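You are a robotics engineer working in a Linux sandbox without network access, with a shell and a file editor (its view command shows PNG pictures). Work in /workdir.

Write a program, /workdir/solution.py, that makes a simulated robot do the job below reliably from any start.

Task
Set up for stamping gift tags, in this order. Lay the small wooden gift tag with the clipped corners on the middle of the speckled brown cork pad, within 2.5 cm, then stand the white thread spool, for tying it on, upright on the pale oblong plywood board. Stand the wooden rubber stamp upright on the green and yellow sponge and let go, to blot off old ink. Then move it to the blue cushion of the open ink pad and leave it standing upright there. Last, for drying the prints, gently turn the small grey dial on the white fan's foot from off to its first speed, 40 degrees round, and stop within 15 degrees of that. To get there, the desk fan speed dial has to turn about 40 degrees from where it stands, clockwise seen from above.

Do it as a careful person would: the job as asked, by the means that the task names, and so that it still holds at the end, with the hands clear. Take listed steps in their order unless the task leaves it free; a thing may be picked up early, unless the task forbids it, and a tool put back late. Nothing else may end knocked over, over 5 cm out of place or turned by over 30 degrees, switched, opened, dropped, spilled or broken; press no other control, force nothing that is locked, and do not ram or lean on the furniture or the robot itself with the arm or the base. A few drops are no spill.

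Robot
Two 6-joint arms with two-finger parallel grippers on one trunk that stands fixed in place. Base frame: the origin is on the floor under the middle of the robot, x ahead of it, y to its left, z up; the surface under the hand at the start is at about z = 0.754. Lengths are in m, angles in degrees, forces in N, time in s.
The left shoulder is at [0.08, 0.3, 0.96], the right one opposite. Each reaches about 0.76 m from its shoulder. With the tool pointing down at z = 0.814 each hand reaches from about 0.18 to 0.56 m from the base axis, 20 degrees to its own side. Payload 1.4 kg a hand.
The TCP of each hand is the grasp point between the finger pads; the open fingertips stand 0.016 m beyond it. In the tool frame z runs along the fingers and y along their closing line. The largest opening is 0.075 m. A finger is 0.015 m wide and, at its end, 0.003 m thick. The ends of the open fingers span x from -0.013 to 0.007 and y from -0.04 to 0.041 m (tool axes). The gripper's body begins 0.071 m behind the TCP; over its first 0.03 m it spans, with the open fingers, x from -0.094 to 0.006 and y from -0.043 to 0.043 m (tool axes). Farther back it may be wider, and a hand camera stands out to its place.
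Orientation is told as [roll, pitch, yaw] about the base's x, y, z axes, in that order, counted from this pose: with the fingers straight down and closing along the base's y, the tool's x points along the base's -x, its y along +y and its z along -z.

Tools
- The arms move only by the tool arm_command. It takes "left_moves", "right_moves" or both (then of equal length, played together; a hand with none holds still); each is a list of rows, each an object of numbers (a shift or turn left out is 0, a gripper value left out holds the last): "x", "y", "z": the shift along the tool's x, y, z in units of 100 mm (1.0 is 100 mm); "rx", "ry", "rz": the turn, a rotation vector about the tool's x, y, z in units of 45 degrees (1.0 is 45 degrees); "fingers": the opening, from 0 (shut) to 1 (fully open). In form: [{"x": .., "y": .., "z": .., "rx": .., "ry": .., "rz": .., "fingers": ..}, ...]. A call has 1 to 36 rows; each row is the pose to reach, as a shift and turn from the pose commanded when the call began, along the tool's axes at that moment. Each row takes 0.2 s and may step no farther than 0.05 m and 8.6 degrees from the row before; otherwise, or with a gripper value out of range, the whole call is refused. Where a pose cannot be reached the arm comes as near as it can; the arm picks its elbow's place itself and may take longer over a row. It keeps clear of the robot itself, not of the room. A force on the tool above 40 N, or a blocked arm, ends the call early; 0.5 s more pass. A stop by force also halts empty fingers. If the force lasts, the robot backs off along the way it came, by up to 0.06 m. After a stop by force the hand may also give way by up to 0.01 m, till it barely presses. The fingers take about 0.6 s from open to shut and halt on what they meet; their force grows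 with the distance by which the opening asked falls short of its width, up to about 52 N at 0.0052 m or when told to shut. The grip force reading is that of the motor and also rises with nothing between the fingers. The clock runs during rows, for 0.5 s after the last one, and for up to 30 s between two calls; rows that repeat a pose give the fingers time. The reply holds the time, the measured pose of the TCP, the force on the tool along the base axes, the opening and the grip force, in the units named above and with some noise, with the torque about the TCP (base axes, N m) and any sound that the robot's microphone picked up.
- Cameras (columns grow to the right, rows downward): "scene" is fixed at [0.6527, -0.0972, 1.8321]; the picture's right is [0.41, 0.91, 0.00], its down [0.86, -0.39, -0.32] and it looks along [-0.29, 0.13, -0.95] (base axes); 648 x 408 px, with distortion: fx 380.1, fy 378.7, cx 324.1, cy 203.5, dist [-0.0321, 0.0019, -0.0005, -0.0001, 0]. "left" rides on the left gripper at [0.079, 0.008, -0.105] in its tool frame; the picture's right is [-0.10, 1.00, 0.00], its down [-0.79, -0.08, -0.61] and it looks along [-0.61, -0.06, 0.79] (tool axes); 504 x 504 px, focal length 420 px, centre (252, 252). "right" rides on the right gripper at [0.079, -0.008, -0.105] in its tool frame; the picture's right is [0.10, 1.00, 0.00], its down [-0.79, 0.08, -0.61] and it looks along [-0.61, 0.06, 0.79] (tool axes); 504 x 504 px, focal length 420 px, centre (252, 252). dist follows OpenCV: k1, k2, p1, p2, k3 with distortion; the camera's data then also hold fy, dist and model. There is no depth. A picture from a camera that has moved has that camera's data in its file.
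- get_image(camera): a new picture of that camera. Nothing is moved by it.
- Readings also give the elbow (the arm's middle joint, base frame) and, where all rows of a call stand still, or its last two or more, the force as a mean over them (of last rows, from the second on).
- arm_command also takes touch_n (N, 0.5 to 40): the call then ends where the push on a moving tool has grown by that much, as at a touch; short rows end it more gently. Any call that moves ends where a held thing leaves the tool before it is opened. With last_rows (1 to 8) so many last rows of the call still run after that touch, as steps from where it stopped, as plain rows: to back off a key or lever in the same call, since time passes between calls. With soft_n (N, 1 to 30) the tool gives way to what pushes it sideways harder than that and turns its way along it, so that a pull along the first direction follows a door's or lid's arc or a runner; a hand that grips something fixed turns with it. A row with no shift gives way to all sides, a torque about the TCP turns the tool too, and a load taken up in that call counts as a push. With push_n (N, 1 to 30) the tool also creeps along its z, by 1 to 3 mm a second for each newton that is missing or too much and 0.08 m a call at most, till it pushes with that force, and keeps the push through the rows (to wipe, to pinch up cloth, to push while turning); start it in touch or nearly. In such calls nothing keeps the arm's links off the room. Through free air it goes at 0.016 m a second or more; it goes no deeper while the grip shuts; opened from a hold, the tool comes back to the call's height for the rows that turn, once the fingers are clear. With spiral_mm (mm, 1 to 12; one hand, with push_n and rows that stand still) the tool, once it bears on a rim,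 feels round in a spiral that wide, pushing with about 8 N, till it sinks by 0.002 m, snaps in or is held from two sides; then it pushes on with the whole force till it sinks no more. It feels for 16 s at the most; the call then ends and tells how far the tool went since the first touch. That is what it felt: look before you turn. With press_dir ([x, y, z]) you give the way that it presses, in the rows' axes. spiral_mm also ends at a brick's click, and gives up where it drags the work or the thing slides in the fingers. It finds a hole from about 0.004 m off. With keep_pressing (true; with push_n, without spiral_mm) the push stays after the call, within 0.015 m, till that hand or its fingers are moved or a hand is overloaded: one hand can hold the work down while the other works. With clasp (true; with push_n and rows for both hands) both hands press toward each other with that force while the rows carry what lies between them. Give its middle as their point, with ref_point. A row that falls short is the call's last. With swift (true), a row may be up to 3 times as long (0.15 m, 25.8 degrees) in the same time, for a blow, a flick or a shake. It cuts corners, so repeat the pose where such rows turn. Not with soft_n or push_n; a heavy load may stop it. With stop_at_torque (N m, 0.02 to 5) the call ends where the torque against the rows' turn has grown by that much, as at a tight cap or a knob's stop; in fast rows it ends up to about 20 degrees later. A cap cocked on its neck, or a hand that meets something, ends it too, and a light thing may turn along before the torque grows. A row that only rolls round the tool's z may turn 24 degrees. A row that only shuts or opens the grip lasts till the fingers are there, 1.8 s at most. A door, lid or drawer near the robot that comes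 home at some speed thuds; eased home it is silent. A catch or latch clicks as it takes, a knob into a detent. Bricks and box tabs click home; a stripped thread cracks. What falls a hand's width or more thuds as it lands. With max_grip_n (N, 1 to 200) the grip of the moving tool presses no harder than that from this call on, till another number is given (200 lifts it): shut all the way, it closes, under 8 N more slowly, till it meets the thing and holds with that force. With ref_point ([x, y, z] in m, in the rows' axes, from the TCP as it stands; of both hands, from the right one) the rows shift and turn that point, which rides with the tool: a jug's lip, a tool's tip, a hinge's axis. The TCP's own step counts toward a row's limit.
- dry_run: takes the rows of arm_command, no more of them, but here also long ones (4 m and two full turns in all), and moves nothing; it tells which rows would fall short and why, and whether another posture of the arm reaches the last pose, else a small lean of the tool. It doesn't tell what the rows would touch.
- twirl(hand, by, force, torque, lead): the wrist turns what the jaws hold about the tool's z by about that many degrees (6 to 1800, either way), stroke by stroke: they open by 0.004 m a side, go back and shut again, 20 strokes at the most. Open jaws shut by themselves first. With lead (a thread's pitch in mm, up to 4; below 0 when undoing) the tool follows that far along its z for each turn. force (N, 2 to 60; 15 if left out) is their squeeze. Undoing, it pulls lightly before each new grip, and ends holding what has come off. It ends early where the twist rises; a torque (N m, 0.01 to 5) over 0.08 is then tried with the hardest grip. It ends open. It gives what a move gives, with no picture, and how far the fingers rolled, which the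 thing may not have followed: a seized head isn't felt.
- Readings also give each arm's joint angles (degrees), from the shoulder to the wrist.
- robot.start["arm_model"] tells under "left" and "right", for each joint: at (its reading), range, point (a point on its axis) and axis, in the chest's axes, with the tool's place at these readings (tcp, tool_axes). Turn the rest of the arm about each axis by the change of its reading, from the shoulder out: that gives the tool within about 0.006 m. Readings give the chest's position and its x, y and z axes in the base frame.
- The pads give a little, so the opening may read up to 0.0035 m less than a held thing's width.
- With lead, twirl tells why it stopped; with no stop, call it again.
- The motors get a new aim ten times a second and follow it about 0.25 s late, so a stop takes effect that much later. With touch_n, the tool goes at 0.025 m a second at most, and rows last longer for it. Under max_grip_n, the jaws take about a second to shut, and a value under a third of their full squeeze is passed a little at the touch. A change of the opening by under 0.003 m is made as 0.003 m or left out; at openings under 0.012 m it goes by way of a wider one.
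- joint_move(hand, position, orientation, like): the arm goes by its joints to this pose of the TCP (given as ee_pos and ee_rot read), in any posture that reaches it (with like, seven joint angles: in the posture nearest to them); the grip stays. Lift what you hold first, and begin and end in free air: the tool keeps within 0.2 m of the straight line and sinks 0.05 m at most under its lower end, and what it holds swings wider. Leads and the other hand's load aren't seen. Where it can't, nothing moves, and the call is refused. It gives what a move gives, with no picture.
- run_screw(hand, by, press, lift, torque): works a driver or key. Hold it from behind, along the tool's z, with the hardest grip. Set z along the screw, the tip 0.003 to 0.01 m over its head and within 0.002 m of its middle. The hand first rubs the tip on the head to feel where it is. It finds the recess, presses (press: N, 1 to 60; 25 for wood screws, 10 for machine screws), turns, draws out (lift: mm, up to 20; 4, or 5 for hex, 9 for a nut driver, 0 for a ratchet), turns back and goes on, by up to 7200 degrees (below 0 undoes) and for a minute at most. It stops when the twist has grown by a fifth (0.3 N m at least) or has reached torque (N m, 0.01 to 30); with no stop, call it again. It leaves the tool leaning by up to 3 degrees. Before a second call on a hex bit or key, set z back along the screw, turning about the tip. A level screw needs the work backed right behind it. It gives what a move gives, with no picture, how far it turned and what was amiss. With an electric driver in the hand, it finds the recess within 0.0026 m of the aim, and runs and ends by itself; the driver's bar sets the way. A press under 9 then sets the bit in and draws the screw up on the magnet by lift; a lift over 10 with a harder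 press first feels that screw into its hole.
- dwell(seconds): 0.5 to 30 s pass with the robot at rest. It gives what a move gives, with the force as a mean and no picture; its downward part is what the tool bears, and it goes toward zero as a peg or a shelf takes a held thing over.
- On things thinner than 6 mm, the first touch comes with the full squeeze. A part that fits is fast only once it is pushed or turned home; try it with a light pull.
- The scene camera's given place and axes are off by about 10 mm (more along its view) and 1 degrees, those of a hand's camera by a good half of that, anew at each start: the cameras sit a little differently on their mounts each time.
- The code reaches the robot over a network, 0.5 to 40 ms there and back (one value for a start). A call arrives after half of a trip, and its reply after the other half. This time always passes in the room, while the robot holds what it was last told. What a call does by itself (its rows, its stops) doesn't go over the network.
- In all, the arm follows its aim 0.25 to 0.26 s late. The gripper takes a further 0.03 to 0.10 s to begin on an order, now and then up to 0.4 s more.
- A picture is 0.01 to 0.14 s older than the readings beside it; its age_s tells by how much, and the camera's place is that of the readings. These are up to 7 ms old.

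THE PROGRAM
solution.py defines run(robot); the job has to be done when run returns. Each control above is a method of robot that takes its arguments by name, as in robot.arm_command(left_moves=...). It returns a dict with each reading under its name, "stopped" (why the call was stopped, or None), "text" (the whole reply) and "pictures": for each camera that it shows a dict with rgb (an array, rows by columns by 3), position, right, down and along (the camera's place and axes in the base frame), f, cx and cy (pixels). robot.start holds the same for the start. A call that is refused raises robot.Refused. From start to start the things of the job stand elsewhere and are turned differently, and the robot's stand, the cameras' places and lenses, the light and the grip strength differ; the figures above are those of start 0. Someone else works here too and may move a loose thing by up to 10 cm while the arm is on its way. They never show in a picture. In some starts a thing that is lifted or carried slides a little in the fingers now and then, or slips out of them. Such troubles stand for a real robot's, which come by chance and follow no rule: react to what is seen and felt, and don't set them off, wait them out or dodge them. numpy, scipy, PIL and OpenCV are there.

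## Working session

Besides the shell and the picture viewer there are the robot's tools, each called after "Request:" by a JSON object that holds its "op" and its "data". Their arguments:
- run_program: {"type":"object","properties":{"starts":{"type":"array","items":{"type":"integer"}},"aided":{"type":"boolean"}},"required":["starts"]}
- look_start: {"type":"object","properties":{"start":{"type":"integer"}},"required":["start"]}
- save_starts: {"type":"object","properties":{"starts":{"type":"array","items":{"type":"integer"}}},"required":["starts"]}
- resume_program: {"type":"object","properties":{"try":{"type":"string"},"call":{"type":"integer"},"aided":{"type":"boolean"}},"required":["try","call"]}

Start 0 reads:
time: 0.0
left_ee_pos: [0.3939, 0.3005, 0.8903]
left_ee_rot: [0.6, 0.7, -0.6]
left_wrist_force: [-0.2, -0.2, 1.0]
left_moment: [-0.02, 0.0, 0.01]
left_finger_gap: 0.075
left_grip_force: 0.1
left_joint angles: [0.3, 26.4, 0.0, 92.6, 61.7, 90.6, -0.3]
left_elbow: [0.1979, 0.2989, 1.1959]
right_ee_pos: [0.3981, -0.3011, 0.8846]
right_ee_rot: [0.3, -0.3, 0.1]
right_wrist_force: [-0.1, 0.9, 0.2]
right_moment: [0.02, 0.02, 0.02]
right_finger_gap: 0.075
right_grip_force: 0.0
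right_joint angles: [-0.3, 26.7, 0.0, 93.2, 59.7, 89.7, -0.3]
right_elbow: [0.1988, -0.3009, 1.196]
chest position: [0.0001, -0.0, 0.9599]
chest axes: [[1.0, 0.0, 0.0], [0.0, 1.0, 0.0], [0.0, 0.0, 1.0]]
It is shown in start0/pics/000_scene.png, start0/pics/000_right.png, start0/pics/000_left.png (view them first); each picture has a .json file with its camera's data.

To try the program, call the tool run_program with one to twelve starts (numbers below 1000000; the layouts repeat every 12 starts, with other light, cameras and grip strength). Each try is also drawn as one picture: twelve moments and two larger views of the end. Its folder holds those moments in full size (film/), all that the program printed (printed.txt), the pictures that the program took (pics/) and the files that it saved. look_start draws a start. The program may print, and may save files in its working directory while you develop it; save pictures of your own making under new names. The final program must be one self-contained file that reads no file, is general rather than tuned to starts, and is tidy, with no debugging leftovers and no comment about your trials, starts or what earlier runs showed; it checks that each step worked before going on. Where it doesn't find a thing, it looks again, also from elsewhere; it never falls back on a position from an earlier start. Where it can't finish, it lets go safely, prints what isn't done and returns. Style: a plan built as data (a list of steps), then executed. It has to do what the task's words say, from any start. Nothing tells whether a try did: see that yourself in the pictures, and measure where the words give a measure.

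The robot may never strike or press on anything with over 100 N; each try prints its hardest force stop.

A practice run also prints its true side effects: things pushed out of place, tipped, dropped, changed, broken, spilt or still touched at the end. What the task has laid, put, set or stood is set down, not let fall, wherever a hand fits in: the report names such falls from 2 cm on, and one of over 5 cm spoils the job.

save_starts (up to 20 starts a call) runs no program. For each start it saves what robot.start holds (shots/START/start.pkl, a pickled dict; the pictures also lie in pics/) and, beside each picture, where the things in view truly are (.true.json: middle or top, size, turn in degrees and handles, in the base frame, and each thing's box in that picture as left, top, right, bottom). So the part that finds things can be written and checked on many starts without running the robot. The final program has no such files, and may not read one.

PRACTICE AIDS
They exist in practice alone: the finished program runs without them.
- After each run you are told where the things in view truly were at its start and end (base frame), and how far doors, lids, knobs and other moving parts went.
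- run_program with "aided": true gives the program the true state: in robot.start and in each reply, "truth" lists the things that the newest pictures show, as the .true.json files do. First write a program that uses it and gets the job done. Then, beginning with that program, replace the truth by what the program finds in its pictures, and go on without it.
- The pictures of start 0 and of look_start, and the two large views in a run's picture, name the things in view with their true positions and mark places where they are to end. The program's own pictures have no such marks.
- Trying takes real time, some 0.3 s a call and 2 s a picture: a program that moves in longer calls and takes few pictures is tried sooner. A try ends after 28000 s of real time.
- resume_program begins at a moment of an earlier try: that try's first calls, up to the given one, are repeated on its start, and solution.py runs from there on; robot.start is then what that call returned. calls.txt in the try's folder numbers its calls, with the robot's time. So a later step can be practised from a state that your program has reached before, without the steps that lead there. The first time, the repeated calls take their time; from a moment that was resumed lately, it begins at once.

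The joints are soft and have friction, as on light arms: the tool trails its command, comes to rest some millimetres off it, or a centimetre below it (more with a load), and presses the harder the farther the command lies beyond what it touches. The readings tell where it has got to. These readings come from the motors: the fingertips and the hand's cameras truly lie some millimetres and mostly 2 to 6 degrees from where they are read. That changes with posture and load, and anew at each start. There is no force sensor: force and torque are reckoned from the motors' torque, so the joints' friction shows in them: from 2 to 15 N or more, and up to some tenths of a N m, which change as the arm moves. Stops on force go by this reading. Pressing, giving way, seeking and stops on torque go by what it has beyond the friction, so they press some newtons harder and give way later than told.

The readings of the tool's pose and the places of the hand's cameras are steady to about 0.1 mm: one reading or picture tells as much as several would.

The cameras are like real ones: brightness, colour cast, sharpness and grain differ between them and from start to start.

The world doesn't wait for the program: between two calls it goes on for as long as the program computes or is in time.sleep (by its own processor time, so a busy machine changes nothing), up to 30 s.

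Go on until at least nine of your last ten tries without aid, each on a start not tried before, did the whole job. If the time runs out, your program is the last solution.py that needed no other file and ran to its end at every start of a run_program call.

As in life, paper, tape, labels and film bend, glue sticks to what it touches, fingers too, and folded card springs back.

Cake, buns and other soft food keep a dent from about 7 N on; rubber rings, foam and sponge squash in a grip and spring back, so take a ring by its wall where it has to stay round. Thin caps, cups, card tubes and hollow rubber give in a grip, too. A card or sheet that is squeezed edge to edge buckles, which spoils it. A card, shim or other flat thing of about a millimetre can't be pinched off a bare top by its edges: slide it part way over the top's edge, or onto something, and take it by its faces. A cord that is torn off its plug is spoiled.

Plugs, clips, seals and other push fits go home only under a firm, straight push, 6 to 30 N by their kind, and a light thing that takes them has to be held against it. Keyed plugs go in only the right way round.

```bash
cd /workdir; ls -laR . | head -50; cat start0/pics/*.json; nproc; python3 -c "import cv2, scipy, numpy; print(cv2.__version__, scipy.__version__, numpy.__version__)"; pip list 2>/dev/null
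```

```text
.:
total 16
drwxr-xr-x  4 agent agent 4096 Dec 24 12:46 .
drwxr-xr-x 22 root  root  4096 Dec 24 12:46 ..
drwxr-xr-x  2 agent agent 4096 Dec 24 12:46 pics
drwxr-xr-x  3 agent agent 4096 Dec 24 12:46 start0

./pics:
total 8
drwxr-xr-x 2 agent agent 4096 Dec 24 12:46 .
drwxr-xr-x 4 agent agent 4096 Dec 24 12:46 ..

./start0:
total 12
drwxr-xr-x 3 agent agent 4096 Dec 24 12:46 .
drwxr-xr-x 4 agent agent 4096 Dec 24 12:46 ..
drwxr-xr-x 2 agent agent 4096 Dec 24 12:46 pics

./start0/pics:
total 1016
drwxr-xr-x 2 agent agent   4096 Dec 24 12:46 .
drwxr-xr-x 3 agent agent   4096 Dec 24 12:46 ..
-rw-r--r-- 1 agent agent    198 Jan  1  1970 000_left.json
-rw-r--r-- 1 agent agent 281215 Jan  1  1970 000_left.png
-rw-r--r-- 1 agent agent    197 Jan  1  1970 000_right.json
-rw-r--r-- 1 agent agent 328488 Jan  1  1970 000_right.png
-rw-r--r-- 1 agent agent    277 Jan  1  1970 000_scene.json
-rw-r--r-- 1 agent agent 404733 Jan  1  1970 000_scene.png
{"position": [0.3158, 0.3084, 0.9961], "right": [0.1099, 0.9939, 0.0114], "down": [0.792, -0.0945, 0.6031], "along": [0.6005, -0.0572, -0.7976], "f": 419.6, "cx": 252.0, "cy": 252.0, "age_s": 0.029}{"position": [0.3181, -0.3093, 0.9888], "right": [-0.097, 0.9953, 0.0063], "down": [0.7823, 0.0723, 0.6186], "along": [0.6153, 0.065, -0.7857], "f": 419.6, "cx": 252.0, "cy": 252.0, "age_s": 0.031}{"position": [0.6527, -0.0972, 1.8321], "right": [0.4107, 0.9118, 0.0], "down": [0.8638, -0.3891, -0.3202], "along": [-0.292, 0.1315, -0.9473], "f": 380.1, "cx": 324.1, "cy": 203.5, "fy": 378.7, "dist": [-0.0321, 0.0019, -0.0005, -0.0001, 0], "model": "radial", "age_s": 0.023}2
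4.12.0 1.16.1 2.3.5
```

View /workdir/start0/pics/000_scene.png

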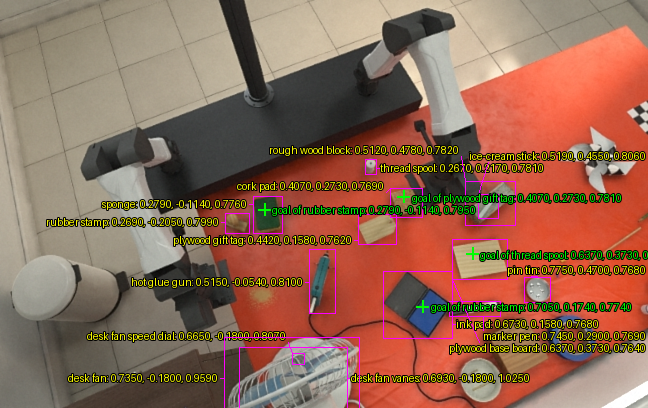

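View /workdir/start0/pics/000_right.png

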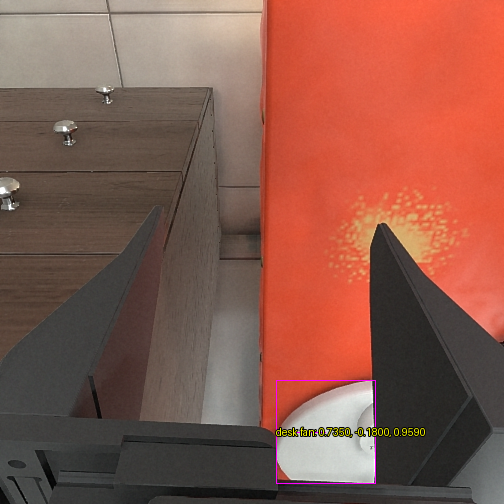

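View /workdir/start0/pics/000_left.png

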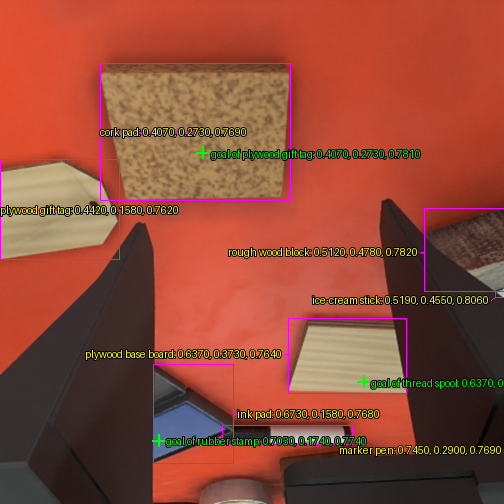

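Request:
{"op": "save_starts", "data": {"starts": [0,1,2,3,4,5,6,7,8,9,10,11,12,13,14,15,16,17,18,19]}}

```text
shots/0: start.pkl, pics/000_scene.true.json, pics/000_right.true.json, pics/000_left.true.json
shots/1: start.pkl, pics/000_scene.true.json, pics/000_right.true.json, pics/000_left.true.json
shots/2: start.pkl, pics/000_scene.true.json, pics/000_right.true.json, pics/000_left.true.json
shots/3: start.pkl, pics/000_scene.true.json, pics/000_right.true.json, pics/000_left.true.json
shots/4: start.pkl, pics/000_scene.true.json, pics/000_right.true.json, pics/000_left.true.json
shots/5: start.pkl, pics/000_scene.true.json, pics/000_right.true.json, pics/000_left.true.json
shots/6: start.pkl, pics/000_scene.true.json, pics/000_right.true.json, pics/000_left.true.json
shots/7: start.pkl, pics/000_scene.true.json, pics/000_right.true.json, pics/000_left.true.json
shots/8: start.pkl, pics/000_scene.true.json, pics/000_right.true.json, pics/000_left.true.json
shots/9: start.pkl, pics/000_scene.true.json, pics/000_right.true.json, pics/000_left.true.json
shots/10: start.pkl, pics/000_scene.true.json, pics/000_right.true.json, pics/000_left.true.json
shots/11: start.pkl, pics/000_scene.true.json, pics/000_right.true.json, pics/000_left.true.json
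shots/12: start.pkl, pics/000_scene.true.json, pics/000_right.true.json, pics/000_left.true.json
shots/13: start.pkl, pics/000_scene.true.json, pics/000_right.true.json, pics/000_left.true.json
shots/14: start.pkl, pics/000_scene.true.json, pics/000_right.true.json, pics/000_left.true.json
shots/15: start.pkl, pics/000_scene.true.json, pics/000_right.true.json, pics/000_left.true.json
shots/16: start.pkl, pics/000_scene.true.json, pics/000_right.true.json, pics/000_left.true.json
shots/17: start.pkl, pics/000_scene.true.json, pics/000_right.true.json, pics/000_left.true.json
shots/18: start.pkl, pics/000_scene.true.json, pics/000_right.true.json, pics/000_left.true.json
shots/19: start.pkl, pics/000_scene.true.json, pics/000_right.true.json, pics/000_left.true.json
```

```bash
cd /workdir; ls -R shots | head -40; free -g; nproc
```

```text
shots:
0
1
10
11
12
13
14
15
16
17
18
19
2
3
4
5
6
7
8
9

shots/0:
pics
start.pkl

shots/0/pics:
000_left.json
000_left.png
000_left.true.json
000_right.json
000_right.png
000_right.true.json
000_scene.json
000_scene.png
000_scene.true.json

shots/1:
pics
start.pkl
               total        used        free      shared  buff/cache   available
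Mem:               3           0           3           0           0           3
Swap:              0           0           0
2
```

```bash
cd /workdir; cat shots/0/pics/000_scene.true.json; echo; python3 -c "
import pickle
d=pickle.load(open('shots/0/start.pkl','rb'))
for k,v in d.items():
    if k=='pictures':
        for c,p in v.items(): print(c,{a:(b if a!='rgb' else b.shape) for a,b in p.items()})
    else: print(k,repr(v))
"
```

```text
{"time_s": 0.0, "things": [{"name": "plywood gift tag", "centre": [0.442, 0.158, 0.762], "size": [0.1, 0.06, 0.004], "yaw": -90.0, "tilt": 0, "foot_top_z": [0.76, 0.764], "box": [358, 214, 396, 244]}, {"name": "cork pad", "centre": [0.407, 0.273, 0.769], "size": [0.09, 0.07, 0.018], "yaw": -99.0, "tilt": 0, "foot_top_z": [0.76, 0.778], "box": [390, 188, 422, 217]}, {"name": "thread spool", "centre": [0.267, 0.217, 0.781], "size": [0.028, 0.028, 0.043], "yaw": -157.0, "tilt": 0, "foot_top_z": [0.76, 0.803], "box": [365, 159, 376, 174]}, {"name": "plywood base board", "centre": [0.637, 0.373, 0.764], "size": [0.13, 0.09, 0.009], "yaw": 75.0, "tilt": 0, "foot_top_z": [0.76, 0.769], "box": [452, 239, 507, 279]}, {"name": "rubber stamp", "centre": [0.269, -0.205, 0.799], "size": [0.062, 0.032, 0.078], "yaw": -136.0, "tilt": 0, "foot_top_z": [0.76, 0.838], "handles": [[0.269, -0.205, 0.821]], "box": [225, 213, 249, 233]}, {"name": "sponge", "centre": [0.279, -0.114, 0.776], "corners": [[0.33, -0.095, 0.777], [0.242, -0.074, 0.763], [0.229, -0.133, 0.777], [0.316, -0.154, 0.789]], "top_z": 0.792, "box": [253, 196, 282, 233]}, {"name": "ink", "top": [0.705, 0.174, 0.774], "size": [0.096, 0.058], "yaw": 117.0}, {"name": "desk fan speed dial", "centre": [0.665, -0.18, 0.807], "handles": [[0.665, -0.18, 0.806]], "moves": "turns", "axis": [0.0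, 0.0, -1.0], "pivot": [0.665, -0.18, 0.796], "now": 0.0, "shut_open": [0.0, 120.0], "box": [292, 353, 304, 364]}, {"name": "ice-cream stick", "centre": [0.519, 0.455, 0.806], "size": [0.093, 0.01, 0.002], "yaw": -65.0, "tilt": 0, "foot_top_z": [0.805, 0.807], "box": [478, 194, 498, 218]}, {"name": "rough wood block", "centre": [0.512, 0.478, 0.782], "size": [0.136, 0.048, 0.045], "yaw": -77.0, "tilt": 0, "foot_top_z": [0.76, 0.805], "box": [465, 181, 515, 225]}, {"name": "hot glue gun", "centre": [0.515, -0.054, 0.81], "size": [0.173, 0.066, 0.102], "yaw": 142.0, "tilt": 0, "foot_top_z": [0.758, 0.861], "box": [309, 249, 335, 313]}, {"name": "ink pad", "centre": [0.673, 0.158, 0.768], "size": [0.11, 0.144, 0.016], "yaw": 117.0, "tilt": 0, "foot_top_z": [0.76, 0.776], "box": [383, 271, 452, 338]}, {"name": "desk fan vanes", "centre": [0.693, -0.18, 1.025], "moves": "turns", "axis": [1.0, 0.0, 0.0], "pivot": [0.72, -0.18, 1.025], "now": 0.0, "shut_open": [0.0, 180.0], "box": [239, 347, 347, 414]}, {"name": "desk fan", "centre": [0.735, -0.18, 0.959], "size": [0.268, 0.22, 0.399], "yaw": -90.0, "tilt": 0, "foot_top_z": [0.76, 1.159], "handles": [[0.73, -0.18, 0.897]], "box": [224, 337, 359, 414]}, {"name": "marker pen", "centre": [0.745, 0.29, 0.769], "size": [0.135, 0.02, 0.018], "yaw": -104.0, "tilt": 0, "foot_top_z": [0.76, 0.778], "box": [449, 301, 500, 316]}, {"name": "pin tin", "centre": [0.775, 0.47, 0.768], "size": [0.064, 0.064, 0.016], "yaw": -90.0, "tilt": 0, "foot_top_z": [0.76, 0.776], "box": [524, 277, 550, 302]}]}
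stopped None
text 'time: 0.0\nleft_ee_pos: [0.3939, 0.3005, 0.8903]\nleft_ee_rot: [0.6, 0.7, -0.6]\nleft_wrist_force: [-0.2, -0.2, 1.0]\nleft_moment: [-0.02, 0.0, 0.01]\nleft_finger_gap: 0.075\nleft_grip_force: 0.1\nleft_joint angles: [0.3, 26.4, 0.0, 92.6, 61.7, 90.6, -0.3]\nleft_elbow: [0.1979, 0.2989, 1.1959]\nright_ee_pos: [0.3981, -0.3011, 0.8846]\nright_ee_rot: [0.3, -0.3, 0.1]\nright_wrist_force: [-0.1, 0.9, 0.2]\nright_moment: [0.02, 0.02, 0.02]\nright_finger_gap: 0.075\nright_grip_force: 0.0\nright_joint angles: [-0.3, 26.7, 0.0, 93.2, 59.7, 89.7, -0.3]\nright_elbow: [0.1988, -0.3009, 1.196]\nchest position: [0.0001, -0.0, 0.9599]\nchest axes: [[1.0, 0.0, 0.0], [0.0, 1.0, 0.0], [0.0, 0.0, 1.0]]'
time 0.0
left_ee_pos [0.3939, 0.3005, 0.8903]
left_ee_rot [0.6, 0.7, -0.6]
left_wrist_force [-0.2, -0.2, 1.0]
left_moment [-0.02, 0.0, 0.01]
left_finger_gap 0.075
left_grip_force 0.1
left_joint angles [0.3, 26.4, 0.0, 92.6, 61.7, 90.6, -0.3]
left_elbow [0.1979, 0.2989, 1.1959]
right_ee_pos [0.3981, -0.3011, 0.8846]
right_ee_rot [0.3, -0.3, 0.1]
right_wrist_force [-0.1, 0.9, 0.2]
right_moment [0.02, 0.02, 0.02]
right_finger_gap 0.075
right_grip_force 0.0
right_joint angles [-0.3, 26.7, 0.0, 93.2, 59.7, 89.7, -0.3]
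right_elbow [0.1988, -0.3009, 1.196]
chest position [0.0001, -0.0, 0.9599]
chest axes [[1.0, 0.0, 0.0], [0.0, 1.0, 0.0], [0.0, 0.0, 1.0]]
scene {'position': array([ 0.6527, -0.0972,  1.8321]), 'right': array([0.4107, 0.9118, 0.    ]), 'down': array([ 0.8638, -0.3891, -0.3202]), 'along': array([-0.292 ,  0.1315, -0.9473]), 'f': 380.1, 'cx': 324.1, 'cy': 203.5, 'fy': 378.7, 'dist': array([-0.0321,  0.0019, -0.0005, -0.0001,  0.    ]), 'model': 'radial', 'age_s': 0.023, 'rgb': (408, 648, 3)}
right {'position': array([ 0.3181, -0.3093,  0.9888]), 'right': array([-0.097 ,  0.9953,  0.0063]), 'down': array([0.7823, 0.0723, 0.6186]), 'along': array([ 0.6153,  0.065 , -0.7857]), 'f': 419.6, 'cx': 252.0, 'cy': 252.0, 'age_s': 0.031, 'rgb': (504, 504, 3)}
left {'position': array([0.3158, 0.3084, 0.9961]), 'right': array([0.1099, 0.9939, 0.0114]), 'down': array([ 0.792 , -0.0945,  0.6031]), 'along': array([ 0.6005, -0.0572, -0.7976]), 'f': 419.6, 'cx': 252.0, 'cy': 252.0, 'age_s': 0.029, 'rgb': (504, 504, 3)}
arm_model {'left': {'at': [0.28, 26.44, 0.0, 92.57, 61.69, 90.64, -0.31], 'range': [[-148.0, 173.0], [-88.0, 118.0], [0.0, 0.0], [2.0, 175.0], [-88.0, 88.0], [2.0, 178.0], [-118.0, 118.0]], 'point': [[0.06, 0.3, -0.0409], [0.08, 0.2999, 0.0], [0.08, 0.2999, 0.0], [0.1975, 0.2993, 0.2364], [0.4409, 0.2981, 0.17], [0.4795, 0.2979, 0.0956], [0.4396, 0.2985, 0.0608]], 'axis': [[0.0, 0.0, -1.0], [0.005, 1.0, 0.0], [0.0, 0.0, 0.0], [0.005, 1.0, 0.0], [0.005, 1.0, 0.0], [0.9999, -0.005, -0.0122], [0.0122, -0.0112, 0.9999]], 'slides': [False, False, False, False, False, False, False], 'tcp': [0.394, 0.3004, -0.0697], 'tool_axes': [[-0.9999, 0.0104, 0.0123], [0.0106, 0.9999, 0.0111], [-0.0122, 0.0112, -0.9999]]}, 'right': {'at': [-0.26, 26.74, 0.0, 93.24, 59.71, 89.69, -0.33], 'range':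 [[-148.0, 173.0], [-88.0, 118.0], [0.0, 0.0], [2.0, 175.0], [-88.0, 88.0], [2.0, 178.0], [-118.0, 118.0]], 'point': [[0.06, -0.3, -0.0409], [0.08, -0.3001, 0.0], [0.08, -0.3001, 0.0], [0.1988, -0.3006, 0.2358], [0.441, -0.3017, 0.1653], [0.4809, -0.3019, 0.0916], [0.4416, -0.3015, 0.056]], 'axis': [[0.0, 0.0, 1.0], [0.0045, 1.0, 0.0], [0.0, 0.0, 0.0], [0.0045, 1.0, 0.0], [0.0045, 1.0, 0.0], [-1.0, 0.0045, -0.0055], [0.0055, 0.0054, -1.0]], 'slides': [False, False, False, False, False, False, False], 'tcp': [0.3983, -0.3009, -0.0752], 'tool_axes': [[-1.0, -0.0013, -0.0055], [-0.0013, 1.0, 0.0054], [0.0055, 0.0054, -1.0]]}}
```

```bash
cd /workdir; mkdir -p v; python3 -c "
import cv2,numpy as np
for g in range(3):
    ims=[cv2.resize(cv2.imread(f'shots/{i}/pics/000_scene.png'),None,fx=1.5,fy=1.5,interpolation=cv2.INTER_CUBIC) for i in range(4*g,4*g+4)]
    print([i.shape for i in ims])
    cv2.imwrite(f'v/m{g}.png',np.vstack([np.hstack(ims[:2]),np.hstack(ims[2:])]))
"
```

```text
[(612, 972, 3), (612, 972, 3), (612, 972, 3), (612, 972, 3)]
[(612, 972, 3), (612, 972, 3), (612, 972, 3), (612, 972, 3)]
[(612, 972, 3), (612, 972, 3), (612, 972, 3), (612, 972, 3)]
```

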